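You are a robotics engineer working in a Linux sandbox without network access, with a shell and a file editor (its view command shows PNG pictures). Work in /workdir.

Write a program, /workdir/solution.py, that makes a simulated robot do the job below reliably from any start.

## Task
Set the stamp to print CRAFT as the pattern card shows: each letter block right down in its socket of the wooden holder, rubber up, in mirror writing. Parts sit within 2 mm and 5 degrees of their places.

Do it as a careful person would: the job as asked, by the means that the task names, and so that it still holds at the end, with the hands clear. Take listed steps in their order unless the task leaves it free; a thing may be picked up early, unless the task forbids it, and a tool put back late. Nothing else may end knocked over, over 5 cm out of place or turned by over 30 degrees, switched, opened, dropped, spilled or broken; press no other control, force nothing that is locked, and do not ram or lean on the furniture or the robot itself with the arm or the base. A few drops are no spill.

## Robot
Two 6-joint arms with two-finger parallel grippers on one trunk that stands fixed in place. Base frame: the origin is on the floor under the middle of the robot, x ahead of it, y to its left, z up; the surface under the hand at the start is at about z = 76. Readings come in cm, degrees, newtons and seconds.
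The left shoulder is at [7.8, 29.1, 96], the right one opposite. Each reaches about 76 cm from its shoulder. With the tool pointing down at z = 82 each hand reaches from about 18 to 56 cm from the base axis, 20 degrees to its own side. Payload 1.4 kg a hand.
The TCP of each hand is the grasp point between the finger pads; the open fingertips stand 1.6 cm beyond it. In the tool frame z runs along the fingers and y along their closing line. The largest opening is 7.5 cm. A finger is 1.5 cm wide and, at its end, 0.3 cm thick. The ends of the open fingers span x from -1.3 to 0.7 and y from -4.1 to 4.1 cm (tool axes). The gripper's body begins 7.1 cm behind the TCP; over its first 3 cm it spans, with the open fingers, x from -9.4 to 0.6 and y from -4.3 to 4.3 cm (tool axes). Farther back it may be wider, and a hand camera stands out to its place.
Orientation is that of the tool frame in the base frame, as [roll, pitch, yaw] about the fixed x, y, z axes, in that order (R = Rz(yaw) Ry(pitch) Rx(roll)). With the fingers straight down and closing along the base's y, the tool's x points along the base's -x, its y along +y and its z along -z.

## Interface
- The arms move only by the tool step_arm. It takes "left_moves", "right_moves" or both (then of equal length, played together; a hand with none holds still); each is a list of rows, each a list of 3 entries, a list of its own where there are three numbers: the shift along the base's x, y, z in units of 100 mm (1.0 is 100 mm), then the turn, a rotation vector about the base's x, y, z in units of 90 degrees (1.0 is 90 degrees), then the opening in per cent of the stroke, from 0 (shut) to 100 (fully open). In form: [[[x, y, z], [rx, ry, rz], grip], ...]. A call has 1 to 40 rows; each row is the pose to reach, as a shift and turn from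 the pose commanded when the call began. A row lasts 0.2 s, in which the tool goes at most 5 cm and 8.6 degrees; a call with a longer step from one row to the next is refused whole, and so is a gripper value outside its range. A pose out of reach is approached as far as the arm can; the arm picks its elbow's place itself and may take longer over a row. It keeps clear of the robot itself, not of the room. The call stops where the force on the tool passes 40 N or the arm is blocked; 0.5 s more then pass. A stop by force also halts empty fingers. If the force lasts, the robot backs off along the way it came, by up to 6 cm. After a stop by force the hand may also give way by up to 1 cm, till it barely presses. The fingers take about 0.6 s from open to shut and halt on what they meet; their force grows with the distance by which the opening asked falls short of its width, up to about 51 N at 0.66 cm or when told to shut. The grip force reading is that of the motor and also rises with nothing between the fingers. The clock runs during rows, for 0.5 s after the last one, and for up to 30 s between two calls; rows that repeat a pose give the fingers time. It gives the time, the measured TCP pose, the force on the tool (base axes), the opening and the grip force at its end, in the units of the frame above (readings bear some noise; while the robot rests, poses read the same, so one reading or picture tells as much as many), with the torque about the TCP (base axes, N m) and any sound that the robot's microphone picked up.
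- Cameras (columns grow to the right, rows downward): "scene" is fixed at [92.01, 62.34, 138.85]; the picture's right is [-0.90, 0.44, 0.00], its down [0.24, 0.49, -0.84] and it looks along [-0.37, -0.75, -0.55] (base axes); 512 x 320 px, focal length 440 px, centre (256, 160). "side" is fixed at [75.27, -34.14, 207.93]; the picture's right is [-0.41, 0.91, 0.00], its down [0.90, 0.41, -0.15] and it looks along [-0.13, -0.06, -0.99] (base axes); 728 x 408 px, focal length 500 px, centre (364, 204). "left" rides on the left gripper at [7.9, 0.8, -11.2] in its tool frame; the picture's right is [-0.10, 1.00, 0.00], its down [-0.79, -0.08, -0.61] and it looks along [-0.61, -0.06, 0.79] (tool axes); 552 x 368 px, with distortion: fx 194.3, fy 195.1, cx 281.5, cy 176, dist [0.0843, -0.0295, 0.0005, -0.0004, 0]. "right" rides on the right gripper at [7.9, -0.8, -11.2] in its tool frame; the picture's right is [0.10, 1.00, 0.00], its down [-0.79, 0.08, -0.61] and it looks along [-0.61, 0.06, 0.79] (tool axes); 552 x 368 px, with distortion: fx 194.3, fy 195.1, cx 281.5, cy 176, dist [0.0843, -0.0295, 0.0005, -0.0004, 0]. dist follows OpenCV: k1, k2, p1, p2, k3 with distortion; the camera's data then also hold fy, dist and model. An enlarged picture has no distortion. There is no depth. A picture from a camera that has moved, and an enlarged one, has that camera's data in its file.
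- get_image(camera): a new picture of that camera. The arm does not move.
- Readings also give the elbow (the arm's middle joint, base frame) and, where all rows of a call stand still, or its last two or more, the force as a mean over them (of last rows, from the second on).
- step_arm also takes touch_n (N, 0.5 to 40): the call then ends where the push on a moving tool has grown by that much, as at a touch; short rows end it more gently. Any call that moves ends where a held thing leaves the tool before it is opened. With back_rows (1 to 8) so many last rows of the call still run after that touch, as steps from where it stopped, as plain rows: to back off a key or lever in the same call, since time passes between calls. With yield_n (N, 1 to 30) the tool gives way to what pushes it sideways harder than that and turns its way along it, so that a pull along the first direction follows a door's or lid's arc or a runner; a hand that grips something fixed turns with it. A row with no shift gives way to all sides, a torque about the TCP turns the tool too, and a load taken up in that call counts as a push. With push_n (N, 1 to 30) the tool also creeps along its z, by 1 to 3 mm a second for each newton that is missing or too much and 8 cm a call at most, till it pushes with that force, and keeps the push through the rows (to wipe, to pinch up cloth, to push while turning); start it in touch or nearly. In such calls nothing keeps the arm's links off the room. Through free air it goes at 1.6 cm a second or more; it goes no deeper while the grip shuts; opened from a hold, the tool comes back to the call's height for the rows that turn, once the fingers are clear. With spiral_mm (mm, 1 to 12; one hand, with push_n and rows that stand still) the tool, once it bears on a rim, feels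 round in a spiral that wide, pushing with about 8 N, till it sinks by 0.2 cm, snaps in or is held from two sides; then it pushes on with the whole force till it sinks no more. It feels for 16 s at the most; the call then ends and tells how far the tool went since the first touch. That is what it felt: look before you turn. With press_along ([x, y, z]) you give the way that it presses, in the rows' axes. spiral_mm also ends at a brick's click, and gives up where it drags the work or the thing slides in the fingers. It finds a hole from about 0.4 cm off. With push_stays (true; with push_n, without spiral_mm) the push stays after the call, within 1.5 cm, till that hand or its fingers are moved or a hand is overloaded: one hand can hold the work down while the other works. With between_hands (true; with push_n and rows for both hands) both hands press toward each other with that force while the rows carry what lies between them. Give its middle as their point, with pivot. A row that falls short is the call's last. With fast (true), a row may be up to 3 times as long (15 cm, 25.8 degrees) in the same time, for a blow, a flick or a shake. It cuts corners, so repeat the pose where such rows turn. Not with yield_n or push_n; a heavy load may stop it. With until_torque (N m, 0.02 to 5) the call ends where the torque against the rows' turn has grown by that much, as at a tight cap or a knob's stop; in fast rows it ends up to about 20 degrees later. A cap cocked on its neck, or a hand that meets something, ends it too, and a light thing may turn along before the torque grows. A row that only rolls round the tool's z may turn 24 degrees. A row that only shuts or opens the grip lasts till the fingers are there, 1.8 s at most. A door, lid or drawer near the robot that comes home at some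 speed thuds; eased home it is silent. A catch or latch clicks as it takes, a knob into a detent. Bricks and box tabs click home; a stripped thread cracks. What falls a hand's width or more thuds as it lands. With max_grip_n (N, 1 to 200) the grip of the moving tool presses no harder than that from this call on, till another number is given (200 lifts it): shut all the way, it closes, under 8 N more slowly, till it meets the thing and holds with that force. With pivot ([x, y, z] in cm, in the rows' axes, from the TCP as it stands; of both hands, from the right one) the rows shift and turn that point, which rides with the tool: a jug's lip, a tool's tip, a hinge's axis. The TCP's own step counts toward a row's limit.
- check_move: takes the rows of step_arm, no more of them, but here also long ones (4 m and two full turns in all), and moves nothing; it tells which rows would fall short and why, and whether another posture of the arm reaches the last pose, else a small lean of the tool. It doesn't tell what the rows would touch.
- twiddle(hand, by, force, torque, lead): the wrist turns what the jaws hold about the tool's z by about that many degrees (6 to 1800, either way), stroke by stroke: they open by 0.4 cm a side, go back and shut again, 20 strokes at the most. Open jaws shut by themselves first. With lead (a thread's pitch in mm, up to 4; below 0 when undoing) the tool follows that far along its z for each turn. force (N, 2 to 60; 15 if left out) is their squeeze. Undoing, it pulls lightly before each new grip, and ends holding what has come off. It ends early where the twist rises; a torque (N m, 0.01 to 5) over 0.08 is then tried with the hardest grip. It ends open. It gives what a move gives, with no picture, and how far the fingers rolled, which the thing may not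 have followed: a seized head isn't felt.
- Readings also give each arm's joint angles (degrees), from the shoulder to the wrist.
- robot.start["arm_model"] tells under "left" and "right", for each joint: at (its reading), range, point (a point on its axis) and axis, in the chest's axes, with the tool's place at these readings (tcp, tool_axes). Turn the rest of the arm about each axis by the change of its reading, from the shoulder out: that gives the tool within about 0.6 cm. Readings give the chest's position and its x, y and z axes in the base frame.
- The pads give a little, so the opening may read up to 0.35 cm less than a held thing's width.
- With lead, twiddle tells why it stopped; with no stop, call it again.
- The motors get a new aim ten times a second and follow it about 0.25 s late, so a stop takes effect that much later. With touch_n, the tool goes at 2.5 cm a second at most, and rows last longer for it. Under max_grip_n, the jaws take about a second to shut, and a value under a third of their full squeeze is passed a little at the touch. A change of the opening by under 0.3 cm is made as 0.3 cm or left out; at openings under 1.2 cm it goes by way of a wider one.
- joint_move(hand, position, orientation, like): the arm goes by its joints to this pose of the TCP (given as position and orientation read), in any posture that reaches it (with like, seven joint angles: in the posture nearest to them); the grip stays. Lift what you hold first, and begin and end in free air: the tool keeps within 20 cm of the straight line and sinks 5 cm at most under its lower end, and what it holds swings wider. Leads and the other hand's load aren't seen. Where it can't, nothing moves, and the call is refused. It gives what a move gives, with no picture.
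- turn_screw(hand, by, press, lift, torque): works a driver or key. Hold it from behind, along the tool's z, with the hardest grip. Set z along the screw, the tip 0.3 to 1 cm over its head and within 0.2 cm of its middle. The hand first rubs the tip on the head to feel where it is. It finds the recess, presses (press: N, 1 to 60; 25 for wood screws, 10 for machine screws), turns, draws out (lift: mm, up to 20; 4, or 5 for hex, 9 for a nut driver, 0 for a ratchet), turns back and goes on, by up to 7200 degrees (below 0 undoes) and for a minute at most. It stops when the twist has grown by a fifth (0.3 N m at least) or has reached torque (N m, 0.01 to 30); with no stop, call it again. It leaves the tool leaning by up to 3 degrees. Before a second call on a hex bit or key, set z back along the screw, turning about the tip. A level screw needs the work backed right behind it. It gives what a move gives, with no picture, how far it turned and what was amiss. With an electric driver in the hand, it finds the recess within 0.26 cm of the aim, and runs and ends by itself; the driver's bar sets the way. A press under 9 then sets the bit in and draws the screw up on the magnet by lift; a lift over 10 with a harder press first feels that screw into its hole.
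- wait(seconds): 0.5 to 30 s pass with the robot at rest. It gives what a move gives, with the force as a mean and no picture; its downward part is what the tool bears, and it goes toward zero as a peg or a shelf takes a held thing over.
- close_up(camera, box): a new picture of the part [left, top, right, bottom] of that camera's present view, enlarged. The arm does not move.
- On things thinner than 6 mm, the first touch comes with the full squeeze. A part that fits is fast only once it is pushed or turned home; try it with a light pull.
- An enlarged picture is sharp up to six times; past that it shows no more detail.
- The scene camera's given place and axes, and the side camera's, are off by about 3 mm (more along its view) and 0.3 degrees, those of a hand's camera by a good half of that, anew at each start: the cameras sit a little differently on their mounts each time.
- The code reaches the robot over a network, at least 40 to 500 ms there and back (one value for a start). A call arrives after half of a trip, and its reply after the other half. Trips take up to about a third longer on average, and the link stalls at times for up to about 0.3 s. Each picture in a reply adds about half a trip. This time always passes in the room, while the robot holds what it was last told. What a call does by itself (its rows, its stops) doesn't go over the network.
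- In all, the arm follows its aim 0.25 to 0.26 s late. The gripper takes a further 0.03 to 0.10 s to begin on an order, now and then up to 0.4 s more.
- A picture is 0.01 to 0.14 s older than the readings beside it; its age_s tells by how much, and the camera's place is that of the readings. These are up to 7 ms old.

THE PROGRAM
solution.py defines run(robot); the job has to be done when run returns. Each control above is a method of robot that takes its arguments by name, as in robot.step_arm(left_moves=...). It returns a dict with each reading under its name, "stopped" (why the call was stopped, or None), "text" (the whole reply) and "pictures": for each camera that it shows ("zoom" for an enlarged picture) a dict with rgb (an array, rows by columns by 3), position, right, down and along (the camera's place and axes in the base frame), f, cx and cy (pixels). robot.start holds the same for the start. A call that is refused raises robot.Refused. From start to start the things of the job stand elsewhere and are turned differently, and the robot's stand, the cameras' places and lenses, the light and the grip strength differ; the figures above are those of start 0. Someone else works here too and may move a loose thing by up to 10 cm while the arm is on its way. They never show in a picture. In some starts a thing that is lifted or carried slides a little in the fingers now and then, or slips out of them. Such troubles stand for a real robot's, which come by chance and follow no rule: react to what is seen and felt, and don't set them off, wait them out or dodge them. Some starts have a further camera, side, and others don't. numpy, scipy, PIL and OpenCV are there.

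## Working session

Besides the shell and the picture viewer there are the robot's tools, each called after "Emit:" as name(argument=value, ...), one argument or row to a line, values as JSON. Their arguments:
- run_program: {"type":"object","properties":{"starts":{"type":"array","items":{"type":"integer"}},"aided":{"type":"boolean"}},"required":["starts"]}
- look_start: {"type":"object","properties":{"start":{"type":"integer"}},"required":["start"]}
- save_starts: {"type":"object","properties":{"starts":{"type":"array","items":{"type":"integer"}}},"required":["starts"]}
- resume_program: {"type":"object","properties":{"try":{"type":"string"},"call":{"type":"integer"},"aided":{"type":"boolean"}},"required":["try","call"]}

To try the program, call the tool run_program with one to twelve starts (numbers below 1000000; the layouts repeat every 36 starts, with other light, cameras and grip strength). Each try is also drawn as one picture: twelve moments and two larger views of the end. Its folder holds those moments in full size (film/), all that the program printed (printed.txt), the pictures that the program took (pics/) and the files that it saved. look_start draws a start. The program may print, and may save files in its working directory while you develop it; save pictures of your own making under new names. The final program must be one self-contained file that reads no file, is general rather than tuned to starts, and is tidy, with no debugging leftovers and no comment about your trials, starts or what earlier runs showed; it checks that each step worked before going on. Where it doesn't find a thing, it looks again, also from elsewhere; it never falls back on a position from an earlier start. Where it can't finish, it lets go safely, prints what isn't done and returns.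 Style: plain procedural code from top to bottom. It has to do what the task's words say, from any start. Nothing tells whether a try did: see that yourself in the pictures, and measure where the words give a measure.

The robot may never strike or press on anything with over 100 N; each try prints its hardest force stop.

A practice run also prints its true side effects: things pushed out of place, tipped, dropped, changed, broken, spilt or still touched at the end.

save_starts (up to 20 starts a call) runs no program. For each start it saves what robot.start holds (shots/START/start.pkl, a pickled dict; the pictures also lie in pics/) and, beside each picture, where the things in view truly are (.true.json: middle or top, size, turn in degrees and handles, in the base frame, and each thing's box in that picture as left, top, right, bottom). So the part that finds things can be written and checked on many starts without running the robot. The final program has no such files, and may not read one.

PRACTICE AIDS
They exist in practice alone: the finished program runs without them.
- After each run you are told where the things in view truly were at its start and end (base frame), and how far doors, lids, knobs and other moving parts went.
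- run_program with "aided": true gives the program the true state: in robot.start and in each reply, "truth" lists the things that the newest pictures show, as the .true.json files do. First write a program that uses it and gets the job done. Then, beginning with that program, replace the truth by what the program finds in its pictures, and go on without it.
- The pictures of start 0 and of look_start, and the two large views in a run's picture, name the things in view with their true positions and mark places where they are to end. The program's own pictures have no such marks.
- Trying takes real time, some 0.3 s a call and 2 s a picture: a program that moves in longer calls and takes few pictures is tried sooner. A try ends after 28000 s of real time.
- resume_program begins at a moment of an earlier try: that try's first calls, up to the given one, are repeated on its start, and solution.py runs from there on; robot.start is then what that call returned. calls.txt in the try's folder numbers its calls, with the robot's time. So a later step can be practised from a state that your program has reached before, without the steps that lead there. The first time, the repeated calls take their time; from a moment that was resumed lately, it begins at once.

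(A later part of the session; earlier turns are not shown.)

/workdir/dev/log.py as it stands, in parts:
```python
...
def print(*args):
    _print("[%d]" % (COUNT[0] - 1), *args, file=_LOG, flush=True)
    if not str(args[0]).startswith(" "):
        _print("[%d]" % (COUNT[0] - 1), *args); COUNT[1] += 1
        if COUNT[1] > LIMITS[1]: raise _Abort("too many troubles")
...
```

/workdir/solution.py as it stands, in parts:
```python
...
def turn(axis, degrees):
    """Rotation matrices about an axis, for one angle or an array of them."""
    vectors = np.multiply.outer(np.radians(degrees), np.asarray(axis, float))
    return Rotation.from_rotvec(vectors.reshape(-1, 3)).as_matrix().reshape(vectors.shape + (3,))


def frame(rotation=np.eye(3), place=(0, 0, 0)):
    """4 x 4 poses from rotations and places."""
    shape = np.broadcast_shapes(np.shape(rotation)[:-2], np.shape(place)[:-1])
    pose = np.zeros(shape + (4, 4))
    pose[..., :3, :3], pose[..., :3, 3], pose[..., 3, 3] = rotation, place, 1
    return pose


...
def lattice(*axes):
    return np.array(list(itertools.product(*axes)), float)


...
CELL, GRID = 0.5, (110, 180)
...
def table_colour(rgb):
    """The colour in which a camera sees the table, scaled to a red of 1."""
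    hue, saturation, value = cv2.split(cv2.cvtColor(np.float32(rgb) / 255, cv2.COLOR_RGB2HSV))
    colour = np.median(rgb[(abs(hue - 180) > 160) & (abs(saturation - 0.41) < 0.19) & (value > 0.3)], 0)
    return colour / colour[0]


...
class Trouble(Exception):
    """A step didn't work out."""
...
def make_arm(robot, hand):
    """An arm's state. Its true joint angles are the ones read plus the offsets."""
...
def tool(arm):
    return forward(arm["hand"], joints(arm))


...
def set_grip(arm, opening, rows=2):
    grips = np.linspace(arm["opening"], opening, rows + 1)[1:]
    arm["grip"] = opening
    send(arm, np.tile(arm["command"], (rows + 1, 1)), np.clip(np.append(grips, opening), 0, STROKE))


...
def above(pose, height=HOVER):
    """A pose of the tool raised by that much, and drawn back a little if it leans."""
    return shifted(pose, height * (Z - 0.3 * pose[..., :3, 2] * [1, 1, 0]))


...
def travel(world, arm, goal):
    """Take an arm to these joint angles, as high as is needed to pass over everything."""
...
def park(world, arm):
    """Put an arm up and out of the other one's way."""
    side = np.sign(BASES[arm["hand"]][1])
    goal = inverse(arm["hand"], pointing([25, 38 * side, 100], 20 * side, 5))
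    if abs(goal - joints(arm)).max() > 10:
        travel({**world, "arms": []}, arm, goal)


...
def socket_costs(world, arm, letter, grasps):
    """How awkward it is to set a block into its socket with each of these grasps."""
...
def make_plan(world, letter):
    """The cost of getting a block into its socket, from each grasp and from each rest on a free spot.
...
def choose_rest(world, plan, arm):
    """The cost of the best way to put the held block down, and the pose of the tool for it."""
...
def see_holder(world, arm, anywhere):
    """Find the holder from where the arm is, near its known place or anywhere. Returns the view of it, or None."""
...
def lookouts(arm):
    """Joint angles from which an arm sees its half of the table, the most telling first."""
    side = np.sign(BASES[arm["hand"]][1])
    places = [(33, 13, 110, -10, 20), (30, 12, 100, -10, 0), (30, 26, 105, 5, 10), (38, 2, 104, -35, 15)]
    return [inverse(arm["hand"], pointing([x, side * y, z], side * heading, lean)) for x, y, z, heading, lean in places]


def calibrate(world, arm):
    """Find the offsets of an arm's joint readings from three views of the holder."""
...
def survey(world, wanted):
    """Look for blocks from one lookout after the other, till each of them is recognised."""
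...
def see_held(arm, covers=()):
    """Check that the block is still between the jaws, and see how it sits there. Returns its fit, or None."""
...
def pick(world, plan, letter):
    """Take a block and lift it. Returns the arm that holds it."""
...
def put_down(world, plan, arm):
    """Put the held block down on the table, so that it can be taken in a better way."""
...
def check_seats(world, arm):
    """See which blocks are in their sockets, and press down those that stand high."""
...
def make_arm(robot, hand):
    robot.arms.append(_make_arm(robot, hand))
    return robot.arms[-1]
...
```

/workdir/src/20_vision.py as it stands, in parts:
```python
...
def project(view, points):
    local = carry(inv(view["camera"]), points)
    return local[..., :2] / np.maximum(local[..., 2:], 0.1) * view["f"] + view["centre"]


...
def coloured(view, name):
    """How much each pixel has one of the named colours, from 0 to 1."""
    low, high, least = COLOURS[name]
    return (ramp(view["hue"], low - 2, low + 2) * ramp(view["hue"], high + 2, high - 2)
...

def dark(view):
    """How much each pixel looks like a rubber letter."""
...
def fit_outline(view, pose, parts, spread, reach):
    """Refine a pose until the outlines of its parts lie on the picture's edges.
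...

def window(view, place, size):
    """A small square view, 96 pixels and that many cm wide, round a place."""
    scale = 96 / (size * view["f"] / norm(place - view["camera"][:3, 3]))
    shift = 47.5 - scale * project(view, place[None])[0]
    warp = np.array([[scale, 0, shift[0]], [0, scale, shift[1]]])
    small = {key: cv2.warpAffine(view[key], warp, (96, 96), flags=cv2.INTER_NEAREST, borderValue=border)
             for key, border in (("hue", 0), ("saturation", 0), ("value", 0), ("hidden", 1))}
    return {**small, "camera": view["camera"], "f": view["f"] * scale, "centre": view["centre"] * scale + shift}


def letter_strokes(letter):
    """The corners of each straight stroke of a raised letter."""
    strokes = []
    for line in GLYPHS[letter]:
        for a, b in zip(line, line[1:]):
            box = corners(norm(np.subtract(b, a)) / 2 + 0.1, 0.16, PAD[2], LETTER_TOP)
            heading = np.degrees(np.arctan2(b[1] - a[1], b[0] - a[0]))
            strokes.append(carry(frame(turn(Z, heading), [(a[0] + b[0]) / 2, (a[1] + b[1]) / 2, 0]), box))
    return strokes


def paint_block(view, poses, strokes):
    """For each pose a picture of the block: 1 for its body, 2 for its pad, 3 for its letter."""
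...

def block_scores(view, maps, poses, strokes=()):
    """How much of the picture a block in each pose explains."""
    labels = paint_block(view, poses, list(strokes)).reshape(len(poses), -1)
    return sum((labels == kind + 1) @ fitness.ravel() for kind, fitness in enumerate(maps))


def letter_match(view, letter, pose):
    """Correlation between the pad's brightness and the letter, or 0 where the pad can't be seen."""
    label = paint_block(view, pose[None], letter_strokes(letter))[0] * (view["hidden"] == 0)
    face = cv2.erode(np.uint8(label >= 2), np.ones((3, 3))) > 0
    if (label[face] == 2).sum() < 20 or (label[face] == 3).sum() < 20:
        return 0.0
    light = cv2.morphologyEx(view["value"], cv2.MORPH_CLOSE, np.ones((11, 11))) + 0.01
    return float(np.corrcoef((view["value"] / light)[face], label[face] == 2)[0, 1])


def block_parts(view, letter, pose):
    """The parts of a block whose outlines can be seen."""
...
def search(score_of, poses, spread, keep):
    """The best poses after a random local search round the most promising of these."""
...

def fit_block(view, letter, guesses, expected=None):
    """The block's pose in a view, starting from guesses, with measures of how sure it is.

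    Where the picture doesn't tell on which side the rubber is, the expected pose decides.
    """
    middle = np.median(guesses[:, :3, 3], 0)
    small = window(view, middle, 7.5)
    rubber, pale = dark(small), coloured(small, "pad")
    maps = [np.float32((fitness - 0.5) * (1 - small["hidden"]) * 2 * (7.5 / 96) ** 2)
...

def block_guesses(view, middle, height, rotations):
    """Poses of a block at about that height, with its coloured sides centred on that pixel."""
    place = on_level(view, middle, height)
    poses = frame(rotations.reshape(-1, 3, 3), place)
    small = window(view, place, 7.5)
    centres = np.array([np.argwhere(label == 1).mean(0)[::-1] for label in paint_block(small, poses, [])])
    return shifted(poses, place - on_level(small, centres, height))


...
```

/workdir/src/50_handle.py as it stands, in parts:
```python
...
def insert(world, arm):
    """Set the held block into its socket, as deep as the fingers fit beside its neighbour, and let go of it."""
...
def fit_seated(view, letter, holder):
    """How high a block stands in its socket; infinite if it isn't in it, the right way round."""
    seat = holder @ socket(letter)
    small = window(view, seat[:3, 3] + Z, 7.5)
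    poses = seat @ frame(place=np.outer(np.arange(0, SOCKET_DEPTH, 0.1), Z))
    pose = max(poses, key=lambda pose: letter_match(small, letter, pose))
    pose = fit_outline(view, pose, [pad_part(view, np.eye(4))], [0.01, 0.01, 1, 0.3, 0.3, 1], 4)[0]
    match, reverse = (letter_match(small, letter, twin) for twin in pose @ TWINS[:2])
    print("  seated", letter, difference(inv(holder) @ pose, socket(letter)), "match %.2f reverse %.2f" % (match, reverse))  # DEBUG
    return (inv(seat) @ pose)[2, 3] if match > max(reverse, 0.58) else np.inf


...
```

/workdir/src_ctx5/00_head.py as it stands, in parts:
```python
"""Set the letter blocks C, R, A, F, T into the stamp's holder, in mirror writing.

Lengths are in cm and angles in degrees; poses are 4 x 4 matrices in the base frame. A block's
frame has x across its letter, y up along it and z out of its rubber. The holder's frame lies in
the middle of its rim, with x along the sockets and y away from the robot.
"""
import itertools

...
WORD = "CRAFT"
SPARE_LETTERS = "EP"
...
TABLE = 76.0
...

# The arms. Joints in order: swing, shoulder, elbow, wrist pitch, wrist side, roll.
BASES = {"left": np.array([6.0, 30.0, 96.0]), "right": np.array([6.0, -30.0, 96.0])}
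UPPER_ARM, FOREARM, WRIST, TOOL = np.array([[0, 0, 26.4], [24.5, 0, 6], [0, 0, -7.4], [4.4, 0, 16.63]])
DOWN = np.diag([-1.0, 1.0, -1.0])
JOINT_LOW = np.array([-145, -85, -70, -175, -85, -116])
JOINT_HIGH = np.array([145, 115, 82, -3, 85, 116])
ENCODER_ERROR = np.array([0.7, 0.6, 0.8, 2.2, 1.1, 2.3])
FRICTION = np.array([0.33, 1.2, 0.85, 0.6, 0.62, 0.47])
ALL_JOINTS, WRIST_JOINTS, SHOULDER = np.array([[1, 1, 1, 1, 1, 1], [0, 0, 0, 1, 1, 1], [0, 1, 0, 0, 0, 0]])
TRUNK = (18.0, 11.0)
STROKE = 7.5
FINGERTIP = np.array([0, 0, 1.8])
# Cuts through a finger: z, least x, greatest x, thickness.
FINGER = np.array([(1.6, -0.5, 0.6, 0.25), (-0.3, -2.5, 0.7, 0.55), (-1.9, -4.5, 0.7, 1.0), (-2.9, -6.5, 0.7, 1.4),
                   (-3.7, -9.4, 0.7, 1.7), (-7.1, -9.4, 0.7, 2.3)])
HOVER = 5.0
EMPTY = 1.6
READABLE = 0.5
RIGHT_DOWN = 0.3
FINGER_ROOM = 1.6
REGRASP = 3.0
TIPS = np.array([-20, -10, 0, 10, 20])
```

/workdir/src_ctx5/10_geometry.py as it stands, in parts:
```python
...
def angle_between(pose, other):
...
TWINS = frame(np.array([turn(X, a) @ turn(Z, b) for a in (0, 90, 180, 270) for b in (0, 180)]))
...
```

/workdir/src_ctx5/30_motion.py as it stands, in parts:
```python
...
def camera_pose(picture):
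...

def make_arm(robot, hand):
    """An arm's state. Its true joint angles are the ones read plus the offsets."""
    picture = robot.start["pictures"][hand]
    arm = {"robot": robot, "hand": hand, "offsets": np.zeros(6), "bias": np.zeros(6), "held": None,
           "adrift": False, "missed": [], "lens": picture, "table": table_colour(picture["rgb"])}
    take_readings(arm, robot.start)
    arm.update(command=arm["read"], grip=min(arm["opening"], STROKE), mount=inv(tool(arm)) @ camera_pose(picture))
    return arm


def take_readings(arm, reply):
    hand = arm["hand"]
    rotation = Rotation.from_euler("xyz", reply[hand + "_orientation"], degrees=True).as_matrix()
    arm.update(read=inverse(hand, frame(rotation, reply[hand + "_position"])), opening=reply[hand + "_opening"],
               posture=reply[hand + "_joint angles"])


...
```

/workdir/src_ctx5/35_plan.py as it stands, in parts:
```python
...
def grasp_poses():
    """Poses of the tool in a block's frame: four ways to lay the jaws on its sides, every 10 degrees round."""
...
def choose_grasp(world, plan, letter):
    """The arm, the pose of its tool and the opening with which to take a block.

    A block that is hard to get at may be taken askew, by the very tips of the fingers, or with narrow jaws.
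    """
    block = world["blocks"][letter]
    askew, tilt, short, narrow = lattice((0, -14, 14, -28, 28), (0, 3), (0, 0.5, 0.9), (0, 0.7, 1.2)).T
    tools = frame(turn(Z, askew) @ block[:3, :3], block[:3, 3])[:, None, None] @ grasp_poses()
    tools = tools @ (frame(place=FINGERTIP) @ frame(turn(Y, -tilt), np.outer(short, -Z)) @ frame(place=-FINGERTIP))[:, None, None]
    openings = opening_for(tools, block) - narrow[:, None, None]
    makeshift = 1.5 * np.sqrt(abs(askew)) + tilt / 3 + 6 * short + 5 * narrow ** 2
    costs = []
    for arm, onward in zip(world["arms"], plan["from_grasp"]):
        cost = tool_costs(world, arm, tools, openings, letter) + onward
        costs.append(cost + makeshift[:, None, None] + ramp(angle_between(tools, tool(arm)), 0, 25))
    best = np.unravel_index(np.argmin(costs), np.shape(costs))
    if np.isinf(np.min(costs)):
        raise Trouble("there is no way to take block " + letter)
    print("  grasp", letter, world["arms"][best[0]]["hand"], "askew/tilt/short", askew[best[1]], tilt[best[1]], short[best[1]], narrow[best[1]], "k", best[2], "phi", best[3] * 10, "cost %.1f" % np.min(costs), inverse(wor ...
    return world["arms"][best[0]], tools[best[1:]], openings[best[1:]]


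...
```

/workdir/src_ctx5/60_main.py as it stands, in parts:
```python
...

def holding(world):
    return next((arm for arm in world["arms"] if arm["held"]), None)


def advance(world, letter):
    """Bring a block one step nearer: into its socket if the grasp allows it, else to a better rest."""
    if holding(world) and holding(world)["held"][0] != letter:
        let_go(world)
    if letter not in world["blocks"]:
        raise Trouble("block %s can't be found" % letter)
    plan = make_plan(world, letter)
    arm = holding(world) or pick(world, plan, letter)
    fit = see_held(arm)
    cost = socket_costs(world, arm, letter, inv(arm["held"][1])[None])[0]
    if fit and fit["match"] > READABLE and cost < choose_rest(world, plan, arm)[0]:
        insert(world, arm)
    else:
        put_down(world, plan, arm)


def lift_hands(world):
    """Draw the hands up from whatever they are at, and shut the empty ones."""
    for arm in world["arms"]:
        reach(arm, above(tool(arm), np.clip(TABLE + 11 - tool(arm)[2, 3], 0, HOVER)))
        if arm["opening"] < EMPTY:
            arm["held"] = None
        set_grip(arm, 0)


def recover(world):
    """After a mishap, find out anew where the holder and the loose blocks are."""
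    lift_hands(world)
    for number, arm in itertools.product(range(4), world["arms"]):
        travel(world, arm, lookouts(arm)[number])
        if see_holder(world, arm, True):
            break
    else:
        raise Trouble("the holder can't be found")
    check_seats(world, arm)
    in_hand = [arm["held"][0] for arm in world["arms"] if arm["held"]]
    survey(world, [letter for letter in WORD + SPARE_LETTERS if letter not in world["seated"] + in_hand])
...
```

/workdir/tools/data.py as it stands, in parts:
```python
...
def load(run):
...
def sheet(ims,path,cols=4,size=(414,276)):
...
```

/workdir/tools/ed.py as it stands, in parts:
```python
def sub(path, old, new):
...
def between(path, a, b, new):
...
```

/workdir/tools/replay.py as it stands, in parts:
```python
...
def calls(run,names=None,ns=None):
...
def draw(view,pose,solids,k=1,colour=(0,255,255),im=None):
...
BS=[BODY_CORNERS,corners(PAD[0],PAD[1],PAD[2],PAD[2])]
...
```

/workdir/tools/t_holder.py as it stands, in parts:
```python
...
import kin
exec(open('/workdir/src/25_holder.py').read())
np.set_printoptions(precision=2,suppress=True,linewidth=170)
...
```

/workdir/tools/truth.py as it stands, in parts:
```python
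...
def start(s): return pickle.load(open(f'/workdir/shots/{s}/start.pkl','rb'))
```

View /workdir/out/a.png

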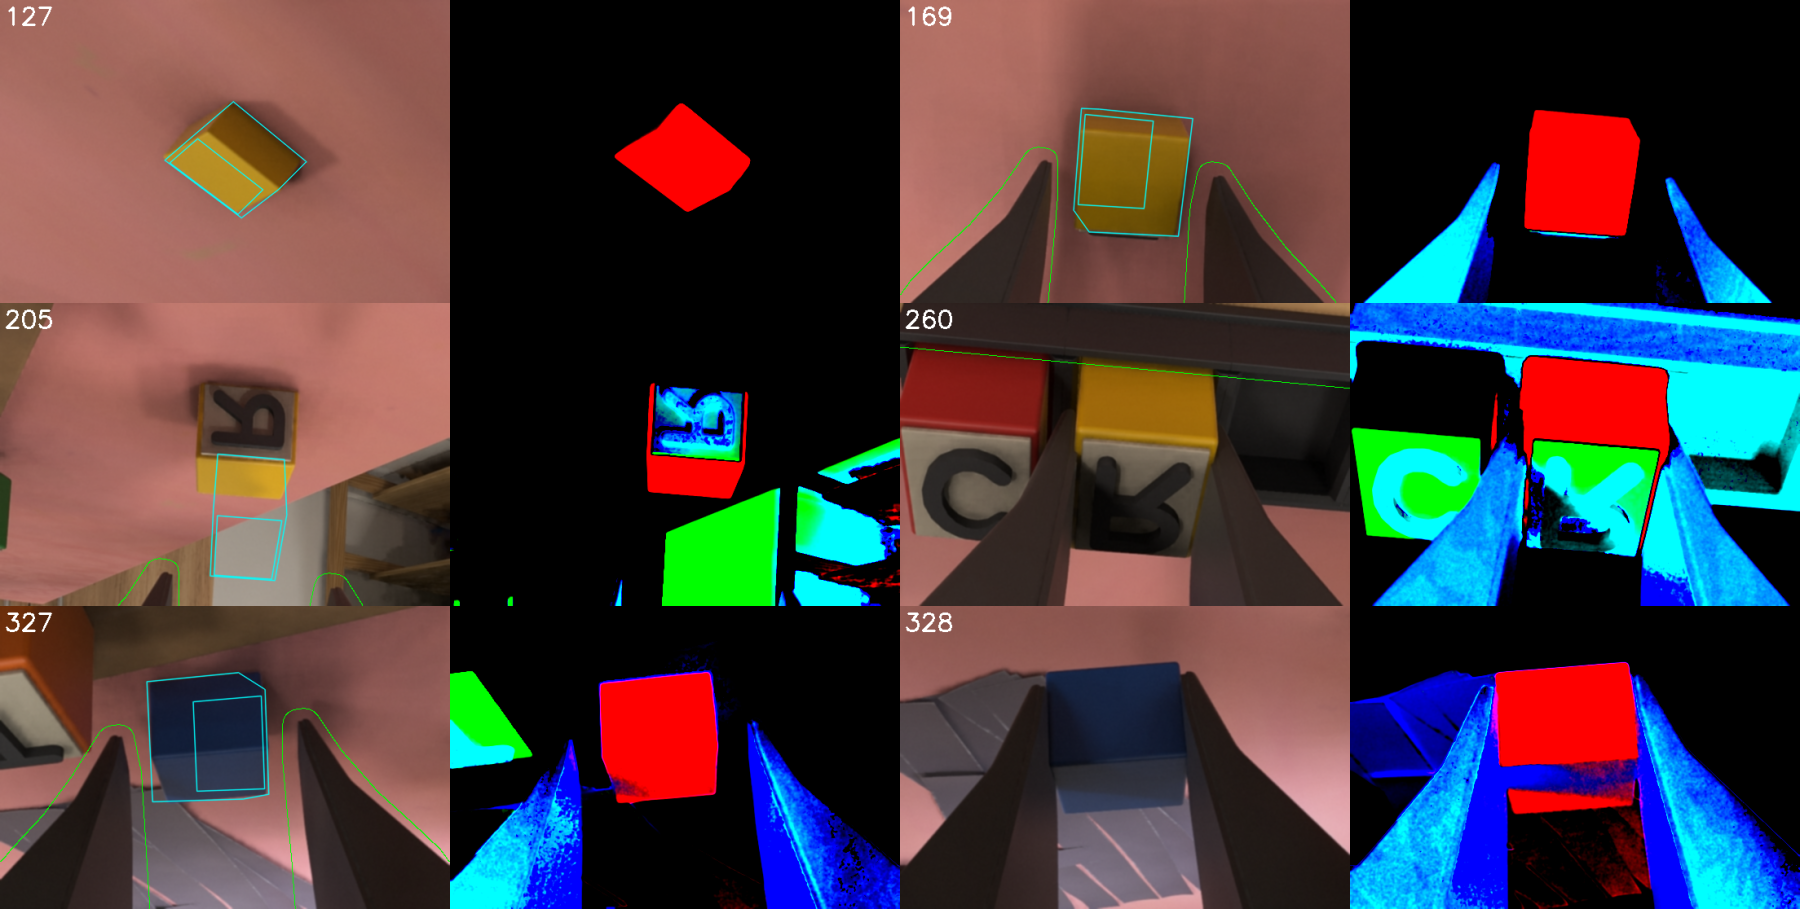

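```bash
cd /workdir && python3 - <<'E'
import sys; sys.path.insert(0,'tools')
from ed import *
s=open('src/20_vision.py').read()
a=s.index('def fit_block'); b=s.index('def block_guesses')
s=s[:a]+'''def fit_block(view, letter, guesses, expected):
    """The block's pose in a view, starting from guesses, with measures of how sure it is.

    Where the picture leaves a doubt, as on which side the rubber is, the expected pose decides.
    """
    def score_of(poses, strokes=()):
        labels = paint_block(small, poses, list(strokes)).reshape(len(poses), -1)
        return sum((labels == kind + 1) @ fitness.ravel() for kind, fitness in enumerate(maps))

    def likely(poses, degrees):
        return 0 if expected is None else angle_between(poses, expected) < degrees

    middle = np.median(guesses[:, :3, 3], 0)
    small = window(view, middle)
    rubber, pale = dark(small), coloured(small, "pad")
    maps = [np.float32((2 * fitness - 1) * (1 - small["hidden"]) * (WINDOW_CM / WINDOW_PIXELS) ** 2)
            for fitness in (coloured(small, letter) * (1 - rubber), np.maximum(pale, 0.6 * rubber),
                            np.maximum(0.8 * pale, rubber))]
    starts = list(search(score_of, guesses, [0.15, 0.15, 0.4, 5, 5, 5], 14))
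    if expected is not None and norm(expected[:3, 3] - middle) < 3:
        starts += [expected, *search(score_of, expected[None], [0.3, 0.3, 0.2, 0, 0, 0], 1)]
    reach = 0.25 * view["f"] / norm(middle - view["camera"][:3, 3])
    fits = []
    for pose in starts:
        for _ in range(2):
            pose, share = fit_outline(view, pose, block_parts(view, letter, pose), [1, 1, 1, 10, 10, 10], reach)
            twins = pose @ TWINS
            matches = np.array([letter_match(small, letter, twin) for twin in twins])
            scores = score_of(twins, letter_strokes(letter)) + 0.4 * likely(twins, 45)
            face = scores.argmax() // 2 * 2
            best = face + (matches + 0.1 * likely(twins, 45))[face:face + 2].argmax()
            pose = twins[best]
            if face == 0:
                break
        fits.append({"pose": pose, "share": share, "match": matches[best], "score": scores[best],
                     "merit": scores[best] + 2 * matches[best] + (3 + 1.5 * likely(pose, 10)) * share})
    return max(fits, key=lambda fit: fit["merit"])


'''+s[b:]
a=s.index('def block_scores'); b=s.index('def letter_match')
s=s[:a]+s[b:]
a=s.index('def window'); b=s.index('def letter_strokes')
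s=s[:a]+'''def window(view, place):
    """A small square view round a place."""
    scale = WINDOW_PIXELS / (WINDOW_CM * view["f"] / norm(place - view["camera"][:3, 3]))
    shift = (WINDOW_PIXELS - 1) / 2 - scale * project(view, place[None])[0]
    warp = np.array([[scale, 0, shift[0]], [0, scale, shift[1]]])
    small = {key: cv2.warpAffine(view[key], warp, (WINDOW_PIXELS,) * 2, flags=cv2.INTER_NEAREST, borderValue=border)
             for key, border in (("hue", 0), ("saturation", 0), ("value", 0), ("hidden", 1))}
    return {**small, "camera": view["camera"], "f": view["f"] * scale, "centre": view["centre"] * scale + shift}


'''+s[b:]
s=s.replace('window(view, place, 7.5)','window(view, place)')
open('src/20_vision.py','w').write(s)
sub('src/50_handle.py','window(view, seat[:3, 3] + Z, 7.5)','window(view, seat[:3, 3] + Z)')
sub('src/00_head.py','HOVER = 5.0','WINDOW_CM, WINDOW_PIXELS = 7.5, 96\nHOVER = 5.0')
E
grep -n '"sure"' src/*.py; cat > tools/t_cmp.py <<'E'
import sys; sys.path.insert(0,'/workdir/tools')
import replay as R
from replay import *
import io,contextlib
from multiprocessing import Pool
def one(run):
    out=[]
    for name,args,res in calls(run,['find_block','fit_held']):
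        with contextlib.redirect_stdout(io.StringIO()): new=getattr(R,name)(*args)
        out.append((run,args[0]['n'],name,args[1],res,new,args[3] if name=='find_block' else args[2]))
    return out
if __name__=='__main__':
    cv2.setNumThreads(1)
    rows=sum(Pool(2).map(one,[r.split('/')[-1] for r in sys.argv[1:]],1),[]); pickle.dump(rows,open('out/cmp.pkl','wb'))
    print(len(rows))
    def d(f,e): return 'None' if f is None else 'sh %.2f m %.2f up %s'%(f['share'],f['match'],f['pose'][2,:3])+('' if e is None else ' off %.1f/%.0f'%(norm(f['pose'][:3,3]-e[:3,3]),angle_between(f['pose'],e)))
    for run,n,name,l,a,b,e in rows:
        if (a is None)!=(b is None) or (a and (angle_between(a['pose'],b['pose'])>4 or norm(a['pose'][:3,3]-b['pose'][:3,3])>.3)):
            print(run[9:],n,name[:6],l,'|',d(a,e),'|',d(b,e))
E
OMP_NUM_THREADS=1 timeout 575 python3 tools/t_cmp.py runs/021* | tr -s ' ' | cut -c1-150 | head -70
```

```text
973
57 78 find_b C | sh 0.92 m 0.00 up [1. 0.04 0.03] off 0.1/3 | sh 0.95 m 0.00 up [ 0.99 -0.16 0.05] off 0.2/10
57 244 find_b F | sh 0.65 m 0.00 up [-0. -0.07 -1. ] off 1.0/7 | sh 0.69 m 0.00 up [ 0.02 -0.07 -1. ] off 0.9/5
57 265 find_b F | sh 0.90 m 0.13 up [-0.23 -0.02 0.97] off 0.5/167 | sh 0.78 m 0.00 up [-0.05 0.03 -1. ] off 0.1/4
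57 282 fit_he F | sh 0.92 m 0.00 up [-0. 0.8 -0.6] off 0.3/12 | sh 0.95 m 0.00 up [-0. 0.91 -0.41] off 0.1/0
62 27 find_b A | sh 0.72 m 0.00 up [-0.98 -0.04 -0.17] off 0.5/11 | sh 0.84 m 0.00 up [-1. -0.01 -0.03] off 0.7/3
62 82 find_b A | sh 0.75 m 0.00 up [ 0.99 0.03 -0.13] off 0.1/8 | sh 0.84 m 0.00 up [1. 0.01 0.01] off 1.0/1
62 84 find_b A | sh 0.78 m 0.00 up [ 0.98 0.05 -0.17] off 0.4/11 | sh 0.78 m 0.00 up [ 1. 0.01 -0. ] off 0.9/2
62 128 find_b A | sh 0.65 m 0.00 up [-0.98 -0.05 -0.18] off 0.5/11 | sh 0.81 m 0.00 up [-1. -0.01 0. ] off 1.1/2
62 155 find_b A | sh 0.72 m 0.00 up [ 0.99 0.04 -0.14] off 0.1/9 | sh 0.81 m 0.00 up [1. 0.01 0.01] off 1.1/2
62 158 find_b A | sh 0.73 m 0.00 up [ 0.99 0.03 -0.13] off 0.1/8 | sh 0.79 m 0.00 up [ 1. 0.02 -0.04] off 0.7/3
62 169 find_b R | sh 0.85 m 0.00 up [-0.17 0.25 -0.95] off 1.2/107 | sh 0.98 m 0.00 up [-1. -0.01 -0.01] off 0.0/1
62 186 find_b A | sh 0.75 m 0.00 up [ 0.99 0.04 -0.15] off 0.3/9 | sh 0.81 m 0.00 up [1. 0.01 0.01] off 0.9/2
62 189 find_b A | None | sh 0.81 m 0.00 up [ 1. 0.01 -0. ] off 0.9/2
62 205 find_b R | None | sh 0.65 m 0.84 up [ 1. -0.01 -0. ] off 0.3/1
62 222 find_b A | None | sh 0.75 m 0.00 up [ 1. 0.01 -0.03] off 0.6/3
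62 260 fit_he R | None | sh 0.66 m 0.69 up [-0.01 0.22 -0.98] off 0.2/1
62 272 find_b A | sh 0.72 m 0.00 up [-0.98 -0.05 -0.18] off 0.5/11 | sh 0.78 m 0.00 up [-1. -0.01 -0. ] off 0.9/2
62 274 find_b A | sh 0.70 m 0.00 up [-0.98 -0.06 -0.2 ] off 0.8/13 | sh 0.81 m 0.00 up [-1. -0.01 -0.02] off 0.7/2
62 315 find_b A | sh 0.70 m 0.00 up [-0.98 -0.04 -0.17] off 0.4/11 | sh 0.84 m 0.00 up [-1. -0.01 -0.04] off 0.7/3
62 318 find_b A | sh 0.75 m 0.00 up [-0.99 -0.02 -0.11] off 0.2/7 | sh 0.81 m 0.00 up [-1. -0.01 -0. ] off 0.9/2
62 327 find_b A | sh 0.80 m 0.00 up [ 0.14 0.9 -0.41] off 0.8/99 | sh 0.91 m 0.00 up [-1. -0.01 0.01] off 0.1/1
62 328 fit_he A | sh 0.82 m 0.00 up [ 0.59 -0. 0.81] off 2.9/25 | sh 0.73 m 0.00 up [ 0.89 -0. 0.46] off 1.0/2
62 329 fit_he A | sh 0.43 m 0.00 up [ 0.51 -0. 0.86] off 0.1/6 | sh 0.25 m 0.00 up [ 0.59 -0. 0.81] off 0.3/0
65 74 find_b R | sh 0.51 m 0.87 up [-1. -0.07 -0. ] off 0.4/9 | sh 0.63 m 0.89 up [-1. 0.01 0. ] off 0.2/0
65 132 find_b F | sh 0.65 m 0.87 up [ 0.01 -0.56 0.83] off 0.7/1 | sh 0.78 m 0.90 up [-0.11 -0.56 0.82] off 0.3/7
65 133 find_b F | sh 0.63 m 0.87 up [-0.03 -0.39 0.92] off 0.8/11 | sh 0.68 m 0.76 up [ 0.02 -0.63 0.77] off 0.5/6
68 102 find_b R | sh 0.80 m 0.00 up [ 0.31 -0.02 -0.95] off 0.2/108 | sh 0.92 m 0.00 up [-1. -0. -0.07] off 0.0/4
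68 123 find_b R | None | sh 0.55 m 0.00 up [-0.01 -0.02 -1. ] off 0.9/2
68 125 find_b R | sh 0.85 m 0.00 up [-0.07 0.97 -0.23] off 1.4/108 | sh 0.91 m 0.00 up [ 0.02 0.01 -1. ] off 0.0/1
68 126 find_b R | sh 0.84 m 0.00 up [-0.07 0.99 -0.11] off 1.9/106 | sh 0.90 m 0.00 up [-0.12 0.02 -0.99] off 1.7/8
68 141 find_b R | sh 0.57 m 0.00 up [ 0.99 -0.05 -0.13] off 1.0/175 | sh 0.55 m 0.00 up [ 0.03 -0.01 -1. ] off 1.0/9
68 167 fit_he R | sh 0.80 m 0.88 up [ 0.78 -0.01 -0.62] off 0.9/16 | sh 0.71 m 0.81 up [ 0.58 -0.01 -0.81] off 0.0/0
68 190 find_b A | None | sh 0.99 m 0.90 up [0.04 0.02 1. ] off 0.2/3
70 66 find_b C | sh 0.70 m 0.00 up [-0.05 0.98 0.2 ] off 0.2/12 | sh 0.69 m 0.00 up [-0.04 0.99 0.13] off 0.2/8
70 96 find_b C | sh 0.98 m 0.00 up [-1. -0.04 0. ] off 0.6/2 | sh 0.99 m 0.00 up [-1. 0.04 0.05] off 0.6/4
71 75 find_b A | sh 0.58 m 0.46 up [0.01 0.05 1. ] off 0.1/109 | sh 0.98 m 0.79 up [ 0. -0.02 1. ] off 0.1/1
```

```bash
cd /workdir && cat > tools/t_cmpshow.py <<'E'
import sys; sys.path.insert(0,'/workdir/tools')
from replay import *
rows={(r[0],r[1]):r for r in pickle.load(open('out/cmp.pkl','rb'))}
ims=[]
for a in sys.argv[1:]:
    run,ns=a.split(':')
    for name,args,res in calls(run,['find_block','fit_held'],eval('['+ns+']')):
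        v=args[0]; r=rows[run,v['n']]
        for f in r[4:6]: ims.append(draw(v,f and f['pose'],BS))
sheet(ims,'/workdir/out/a.png',4,(450,303))
E
python3 tools/t_cmpshow.py 021_start57:265 021_start65:132,133 021_start68:126,141,167; tools/lg 021_start68 160 170 "holder \[|seated" | cut -c1-130
```

```text
[160] saw R [31.94 -5.06 77.1 ] None
[160] at grasp [-0.04 0.32 -0.27 0.53 0.28 0.37] seen shift [0. 0. 0.]
[161] saw R [31.94 -5.06 77.1 ] None
[161] at grasp [-0.01 0.28 -0.18 0.33 0.19 0.29] seen shift [0. 0. 0.]
[161] opening 2.72 [-0.03 0.27 -0.18 0.33 0.19 0.29]
[162] held R [-0.75 -0.03 1.82 0.29 14.62 -0.35] share 0.39 share 0.51 sure 7.73 match 0.56 score 2.51
[162] rest [31.5 -3. 77.4] up [0. 0. 1.] tip -10 cost 3.9 [-36. 48. -6. -35. -25. 74.]
[162] rest [31.5 -3. 77.4] up [0. 0. 1.] tip -10 cost 3.9 [-36. 48. -6. -35. -25. 74.]
[163] held R [ 0.73 -0.06 -1.78 0.39 -15.5 -0.61] share 0.80 share 0.80 sure 13.79 match 0.90 score 6.94
[163] rest [37.5 -4.5 77.4] up [0. 0. 1.] tip -20 cost 5.1 [-63. 63. -27. -28. 30. -76.]
[164] held R [-0.11 0.02 0.92 -0.07 15.8 0.25] share 0.51 share 0.66 sure 10.86 match 0.83 score 5.43
[164] rest [31.5 -3. 77.4] up [0. 0. 1.] tip -10 cost 3.9 [-36. 49. -6. -37. -25. 74.]
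[165] held R [ 0.11 -0.02 -0.92 -0.03 -15.85 -0.05] share 0.81 share 0.81 sure 12.33 match 0.89 score 6.12
[165] rest [37.5 -4.5 77.4] up [0. 0. 1.] tip -20 cost 5.1 [-63. 63. -27. -28. 30. -75.]
[166] held R [-0.11 0.02 0.92 -0.05 15.82 0.14] share 0.50 share 0.66 sure 10.80 match 0.83 score 5.34
[166] rest [31.5 -3. 77.4] up [0. 0. 1.] tip -10 cost 3.9 [-36. 49. -6. -37. -25. 74.]
[167] held R [ 0.1 -0.02 -0.91 -0.04 -15.85 0. ] share 0.80 share 0.80 sure 12.13 match 0.88 score 6.24
[167] rest [37.5 -4.5 77.4] up [0. 0. 1.] tip -20 cost 5.1 [-63. 63. -27. -28. 30. -75.]
[168] held R [-0.11 0.02 0.91 -0.04 15.85 0.08] share 0.51 share 0.66 sure 10.77 match 0.83 score 5.37
[169] taken 0.03
[169] down 0.3 [-0.15 -0.03 -0.19 -0.05 -0.09 -0.07]
[169] down 0.7 [-0.13 -0.08 -0.21 -0.18 -0.07 -0.03]
```

View /workdir/out/a.png

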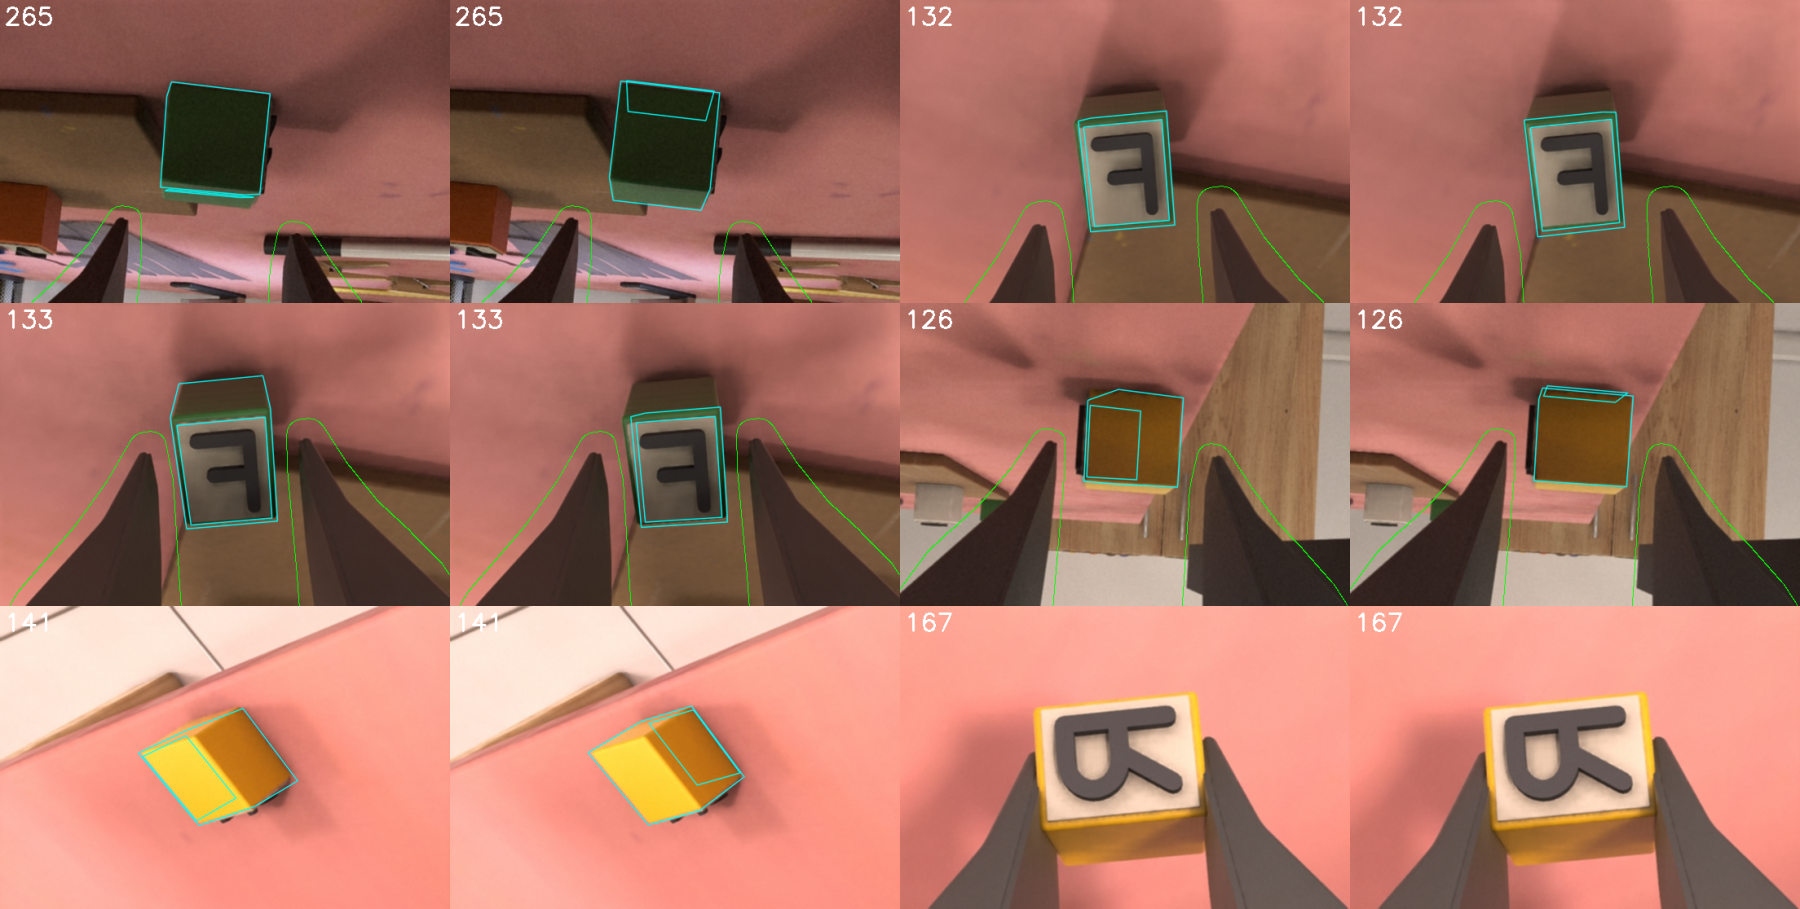

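```bash
cd /workdir && python3 - <<'E'
import sys; sys.path.insert(0,'tools')
from ed import *
s=open('src/00_head.py').read()
a=s.index('# The arms. Joints in order')
s=s[:a]+'''# The arms. Joints in order: swing, shoulder, elbow, wrist pitch, wrist side, roll.
BASES = {"left": np.array([6.0, 30.0, 96.0]), "right": np.array([6.0, -30.0, 96.0])}
UPPER_ARM, FOREARM, WRIST, TOOL = np.array([[0, 0, 26.4], [24.5, 0, 6], [0, 0, -7.4], [4.4, 0, 16.63]])
DOWN = np.diag([-1.0, 1.0, -1.0])
JOINT_LOW = np.array([-145, -85, -70, -175, -85, -116])
JOINT_HIGH = np.array([145, 115, 82, -3, 85, 116])
ENCODER_ERROR = np.array([0.7, 0.6, 0.8, 2.2, 1.1, 2.3])  # how far a joint's reading is typically off
FRICTION = np.array([0.33, 1.2, 0.85, 0.6, 0.62, 0.47])  # how far a joint stops short of its aim
ALL_JOINTS, WRIST_JOINTS, SHOULDER = np.array([[1, 1, 1, 1, 1, 1], [0, 0, 0, 1, 1, 1], [0, 1, 0, 0, 0, 0]])
TRUNK = (18.0, 11.0)  # the x at which a hand is well clear of the trunk, and at which it is too near

# The hands.
STROKE = 7.5
FINGERTIP = np.array([0, 0, 1.8])  # where a block's middle is held
# Cuts through a finger: z, least x, greatest x, thickness.
FINGER = np.array([(1.6, -0.5, 0.6, 0.25), (-0.3, -2.5, 0.7, 0.55), (-1.9, -4.5, 0.7, 1.0), (-2.9, -6.5, 0.7, 1.4),
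                   (-3.7, -9.4, 0.7, 1.7), (-7.1, -9.4, 0.7, 2.3)])

# The way of working.
WINDOW_CM, WINDOW_PIXELS = 7.5, 96  # size of the small view in which a block is matched
READABLE = 0.5  # least correlation at which a letter counts as recognised
HOVER = 5.0  # height from which a hand comes down
FINGER_ROOM = 1.6  # how much wider than a block the jaws open
EMPTY = 1.6  # jaws that shut further than this hold no block
RIGHT_DOWN = 0.3  # greatest height that a block may seem to have when it is right down in its socket
REGRASP = 3.0  # cost of putting a block down and taking it anew
TIPS = np.array([-20, -10, 0, 10, 20])  # tilts from which a block that is let go settles on its face


'''
s=s.replace('''"""Set the letter blocks C, R, A, F, T into the stamp's holder, in mirror writing.

''','''"""Set the letter blocks C, R, A, F, T into the stamp's holder, in mirror writing.

Each arm first learns the errors of its joint readings by looking at the holder. Then each block
is found with the hand cameras, regrasped on the table until it sits rubber up in the fingers,
steered into its socket by sight, and checked there.

''')
open('src/00_head.py','w').write(s)

s=open('src/60_main.py').read()
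a=s.index('def holding')
s=s[:a]+'''def holding(world):
    return next((arm for arm in world["arms"] if arm["held"]), None)


def lift_hands(world):
    """Draw the hands up from whatever they are at, and shut the empty ones."""
    for arm in world["arms"]:
        reach(arm, above(tool(arm), np.clip(TABLE + 11 - tool(arm)[2, 3], 0, HOVER)))
        if arm["opening"] < EMPTY:
            arm["held"] = None
        set_grip(arm, 0)


def let_go(world):
    """Put down what a hand still holds, and take both hands away."""
    lift_hands(world)
    arm = holding(world)
    if arm:
        put_down(world, make_plan(world, arm["held"][0]), arm)
    for arm in world["arms"]:
        park(world, arm)


def prepare(world):
    """Calibrate the arms on the holder, and find the blocks."""
    lift_hands(world)
    for arm in world["arms"]:
        calibrate(world, arm)
    survey(world, WORD + SPARE_LETTERS)


def advance(world, letter):
    """Bring a block one step nearer: into its socket if the grasp allows it, else to a better rest."""
    if holding(world) and holding(world)["held"][0] != letter:
        let_go(world)
    if letter not in world["blocks"]:
        raise Trouble("block %s can't be found" % letter)
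    plan = make_plan(world, letter)
    arm = holding(world) or pick(world, plan, letter)
    fit = see_held(arm)
    cost = socket_costs(world, arm, letter, inv(arm["held"][1])[None])[0]
    if fit and fit["match"] > READABLE and cost < choose_rest(world, plan, arm)[0]:
        insert(world, arm)
    else:
        put_down(world, plan, arm)


def recover(world):
    """After a mishap, find out anew where the holder and the loose blocks are."""
    lift_hands(world)
    for number, arm in itertools.product(range(4), world["arms"]):
        travel(world, arm, lookouts(arm)[number])
        if see_holder(world, arm, True):
            break
    else:
        raise Trouble("the holder can't be found")
    check_seats(world, arm)
    in_hand = [arm["held"][0] for arm in world["arms"] if arm["held"]]
    survey(world, [letter for letter in WORD + SPARE_LETTERS if letter not in world["seated"] + in_hand])


def attempt(world, step, *details, tries=1):
    """Do a step of the job. Returns whether it worked within so many tries."""
    for _ in range(tries):
        try:
            step(world, *details)
            return True
        except (Trouble, world["robot"].Refused) as trouble:
            print("Trouble: %s." % trouble)
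    return False


def set_letter(world, letter):
    """Work on a letter until it is seated, or has had its share of tries."""
    for _ in range(9):
        if letter in world["seated"]:
            return
        if not attempt(world, advance, letter):
            attempt(world, recover, tries=2)
    attempt(world, let_go, tries=3)


def run(robot):
    world = {"robot": robot,
             "arms": [make_arm(robot, hand) for hand in ("right", "left")],
             "holder": None,
             "card": None,
             "blocks": {},  # poses of the loose blocks
             "seated": [],  # letters that are in their sockets
             "vain": [],  # places where a close look found no block
             "free": np.zeros(GRID, bool)}  # where the table was seen bare
    if attempt(world, prepare, tries=3):
        for letter in WORD * 2:
            set_letter(world, letter)
    attempt(world, let_go, tries=3)
    missing = [letter for letter in WORD if letter not in world["seated"]]
    print("Not set: %s." % ", ".join(missing) if missing else "The stamp is set to print %s." % WORD)
'''
open('src/60_main.py','w').write(s)
E
cat > tools/final.sh <<'E'
#!/bin/bash
cd /workdir && python3 tools/build.py && sed -i '/# DEBUG$/d' solution.py && python3 - <<'P'
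import ast,collections
src=open('solution.py').read(); t=ast.parse(src)
loads=collections.Counter(n.id for n in ast.walk(t) if isinstance(n,ast.Name) and isinstance(n.ctx,ast.Load))
for n in t.body:
    names=[n.name] if isinstance(n,(ast.FunctionDef,ast.ClassDef)) else [x.id for x in ast.walk(n) if isinstance(x,ast.Name) and isinstance(x.ctx,ast.Store)]
    for x in names:
        if not loads[x] and x!='run': print('unused',x)
    if isinstance(n,ast.FunctionDef):
        L={x.id for x in ast.walk(n) if isinstance(x,ast.Name) and isinstance(x.ctx,ast.Load)}
        for x in {x.id for x in ast.walk(n) if isinstance(x,ast.Name) and isinstance(x.ctx,ast.Store)}|{x.arg for x in ast.walk(n) if isinstance(x,ast.arg)}:
            if x not in L and x!='_': print('unused local',n.name,x)
for i,l in enumerate(src.split('\n')):
    if len(l)>120: print(i+1,len(l),l.strip())
print(src.count('\n'),'lines', '\n\n\n\n' in src)
P
E
chmod +x tools/final.sh; tools/final.sh; grep -n '"sure"\|DEBUG' solution.py
```

```text
553 124 marks = [(pale - 0.5, np.vstack([face(np.linspace(-9, 9, 10), (0.04, 0.34)), face((-9.5, 9.5), (0.2, 0.5, 0.7, 0.9))])),
610 122 rows = [[list(step[:3] / 10), list(step[3:] / 90), 100 * grip / STROKE] for step, grip in zip(steps, grips[part])]
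686 128 finger = np.vstack([lattice(np.linspace(back, front, int(2.5 - back / 2)), [thick], [z]) for z, back, front, thick in cuts])
690 123 return np.vstack([finger, finger * [1, -1, 1], housing]), np.repeat([0.5, -0.5, 0], [len(finger)] * 2 + [len(housing)])
838 130 tools = tools @ (frame(place=FINGERTIP) @ frame(turn(Y, -tilt), np.outer(short, -Z)) @ frame(place=-FINGERTIP))[:, None, None]
870 125 cuts = [lattice((back, front), side * (opening / 2 + np.array([0, thick])), [z]) for z, back, front, thick in FINGER]
1063 132 guesses = frame(turn(Y, np.arange(-30, 31, 10))[:, None] @ held[:3, :3], held[:3, 3] + lattice((-1, 0, 1), [0], (-1, 0, 1)) / 2)
1408 lines False
```

```bash
cd /workdir && python3 - <<'E'
import sys; sys.path.insert(0,'tools')
from ed import *
sub('src/25_holder.py','''    marks = [(pale - 0.5, np.vstack([face(np.linspace(-9, 9, 10), (0.04, 0.34)), face((-9.5, 9.5), (0.2, 0.5, 0.7, 0.9))])),
             (0.5 - pale, np.vstack([face((-11, 11), (0.05, 0.3, 0.6, 0.9)), face(np.linspace(-9, 9, 7), [-0.1])]))]
''','''    paper = np.vstack([face(np.linspace(-9, 9, 10), (0.04, 0.34)), face((-9.5, 9.5), (0.2, 0.5, 0.7, 0.9))])
    beside = np.vstack([face((-11, 11), (0.05, 0.3, 0.6, 0.9)), face(np.linspace(-9, 9, 7), [-0.1])])
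    marks = [(pale - 0.5, paper), (0.5 - pale, beside)]
''')
sub('src/30_motion.py','''        rows = [[list(step[:3] / 10), list(step[3:] / 90), 100 * grip / STROKE] for step, grip in zip(steps, grips[part])]
''','''        rows = [[list(step[:3] / 10), list(step[3:] / 90), 100 * grip / STROKE]
                for step, grip in zip(steps, grips[part])]
''')
between('src/30_motion.py','def make_arm','def take_readings','''def make_arm(robot, hand):
    """An arm's state at the start."""
    picture = robot.start["pictures"][hand]
    arm = {"robot": robot, "hand": hand, "lens": picture, "table": table_colour(picture["rgb"]),
           "offsets": np.zeros(6),  # the true joint angles less the ones read
           "bias": np.zeros(6),  # what has to be added to a command against the joints' sag
           "held": None,  # the letter in the fingers, and its block's pose in the tool frame
           "adrift": False,  # whether a call has ended early
           "missed": []}  # commands that weren't reached
    take_readings(arm, robot.start)
    arm.update(command=arm["read"], grip=min(arm["opening"], STROKE), mount=inv(tool(arm)) @ camera_pose(picture))
    return arm


''')
sub('src/35_plan.py','''    finger = np.vstack([lattice(np.linspace(back, front, int(2.5 - back / 2)), [thick], [z]) for z, back, front, thick in cuts])
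''','''    finger = np.vstack([lattice(np.linspace(back, front, int(2.5 - back / 2)), [thick], [z])
                        for z, back, front, thick in cuts])
''')
sub('src/35_plan.py','''    return np.vstack([finger, finger * [1, -1, 1], housing]), np.repeat([0.5, -0.5, 0], [len(finger)] * 2 + [len(housing)])
''','''    shares = np.repeat([0.5, -0.5, 0], [len(finger), len(finger), len(housing)])
    return np.vstack([finger, finger * [1, -1, 1], housing]), shares
''')
sub('src/35_plan.py','''    tools = frame(turn(Z, askew) @ block[:3, :3], block[:3, 3])[:, None, None] @ grasp_poses()
    tools = tools @ (frame(place=FINGERTIP) @ frame(turn(Y, -tilt), np.outer(short, -Z)) @ frame(place=-FINGERTIP))[:, None, None]
''','''    targets = frame(turn(Z, askew) @ block[:3, :3], block[:3, 3])
    changes = frame(place=FINGERTIP) @ frame(turn(Y, -tilt), np.outer(short, -Z)) @ frame(place=-FINGERTIP)
    tools = targets[:, None, None] @ grasp_poses() @ changes[:, None, None]
''')
sub('src/40_look.py','''        cuts = [lattice((back, front), side * (opening / 2 + np.array([0, thick])), [z]) for z, back, front, thick in FINGER]
''','''        cuts = [lattice((back, front), side * (opening / 2 + np.array([0, thick])), [z])
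                for z, back, front, thick in FINGER]
''')
sub('src/50_handle.py','''    guesses = frame(turn(Y, np.arange(-30, 31, 10))[:, None] @ held[:3, :3], held[:3, 3] + lattice((-1, 0, 1), [0], (-1, 0, 1)) / 2)
''','''    guesses = frame(turn(Y, np.arange(-30, 31, 10))[:, None] @ held[:3, :3],
                    held[:3, 3] + lattice((-0.5, 0, 0.5), [0], (-0.5, 0, 0.5)))
''')
sub('src/60_main.py','except (Trouble, world["robot"].Refused) as trouble:','except (Trouble, world["robot"].Refused, ValueError, cv2.error) as trouble:')
E
cat tools/ed.py; tools/final.sh; grep -n -A16 "^def make_arm" solution.py | tail -6; grep -A3 "^\[298\].*TEXT" runs/021_start62/log.txt | cut -c1-700
```

```text
def sub(path, old, new):
    path='/workdir/'+path
    s=open(path).read(); assert s.count(old)==1,(path,old,s.count(old)); open(path,'w').write(s.replace(old,new))
def between(path, a, b, new):
    path='/workdir/'+path
    s=open(path).read(); i=s.index(a); j=s.index(b,i+1) if b else len(s); open(path,'w').write(s[:i]+new+s[j:])
1419 lines False
587-    return arm
588-
589-
590-def take_readings(arm, reply):
591-    hand = arm["hand"]
592-    rotation = Rotation.from_euler("xyz", reply[hand + "_orientation"], degrees=True).as_matrix()
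[298]   TEXT d out of reach, approached as far as the arm can: row 20 (row 20: the arm can't take that pose from this posture; short by 0.8 cm and 1.0 degrees)
right_position: [25.48, -38.23, 99.84]
right_orientation: [-179.6, 6.3, 158.6]
right_ft_force: [4.7, -1.6, 2.7]
```

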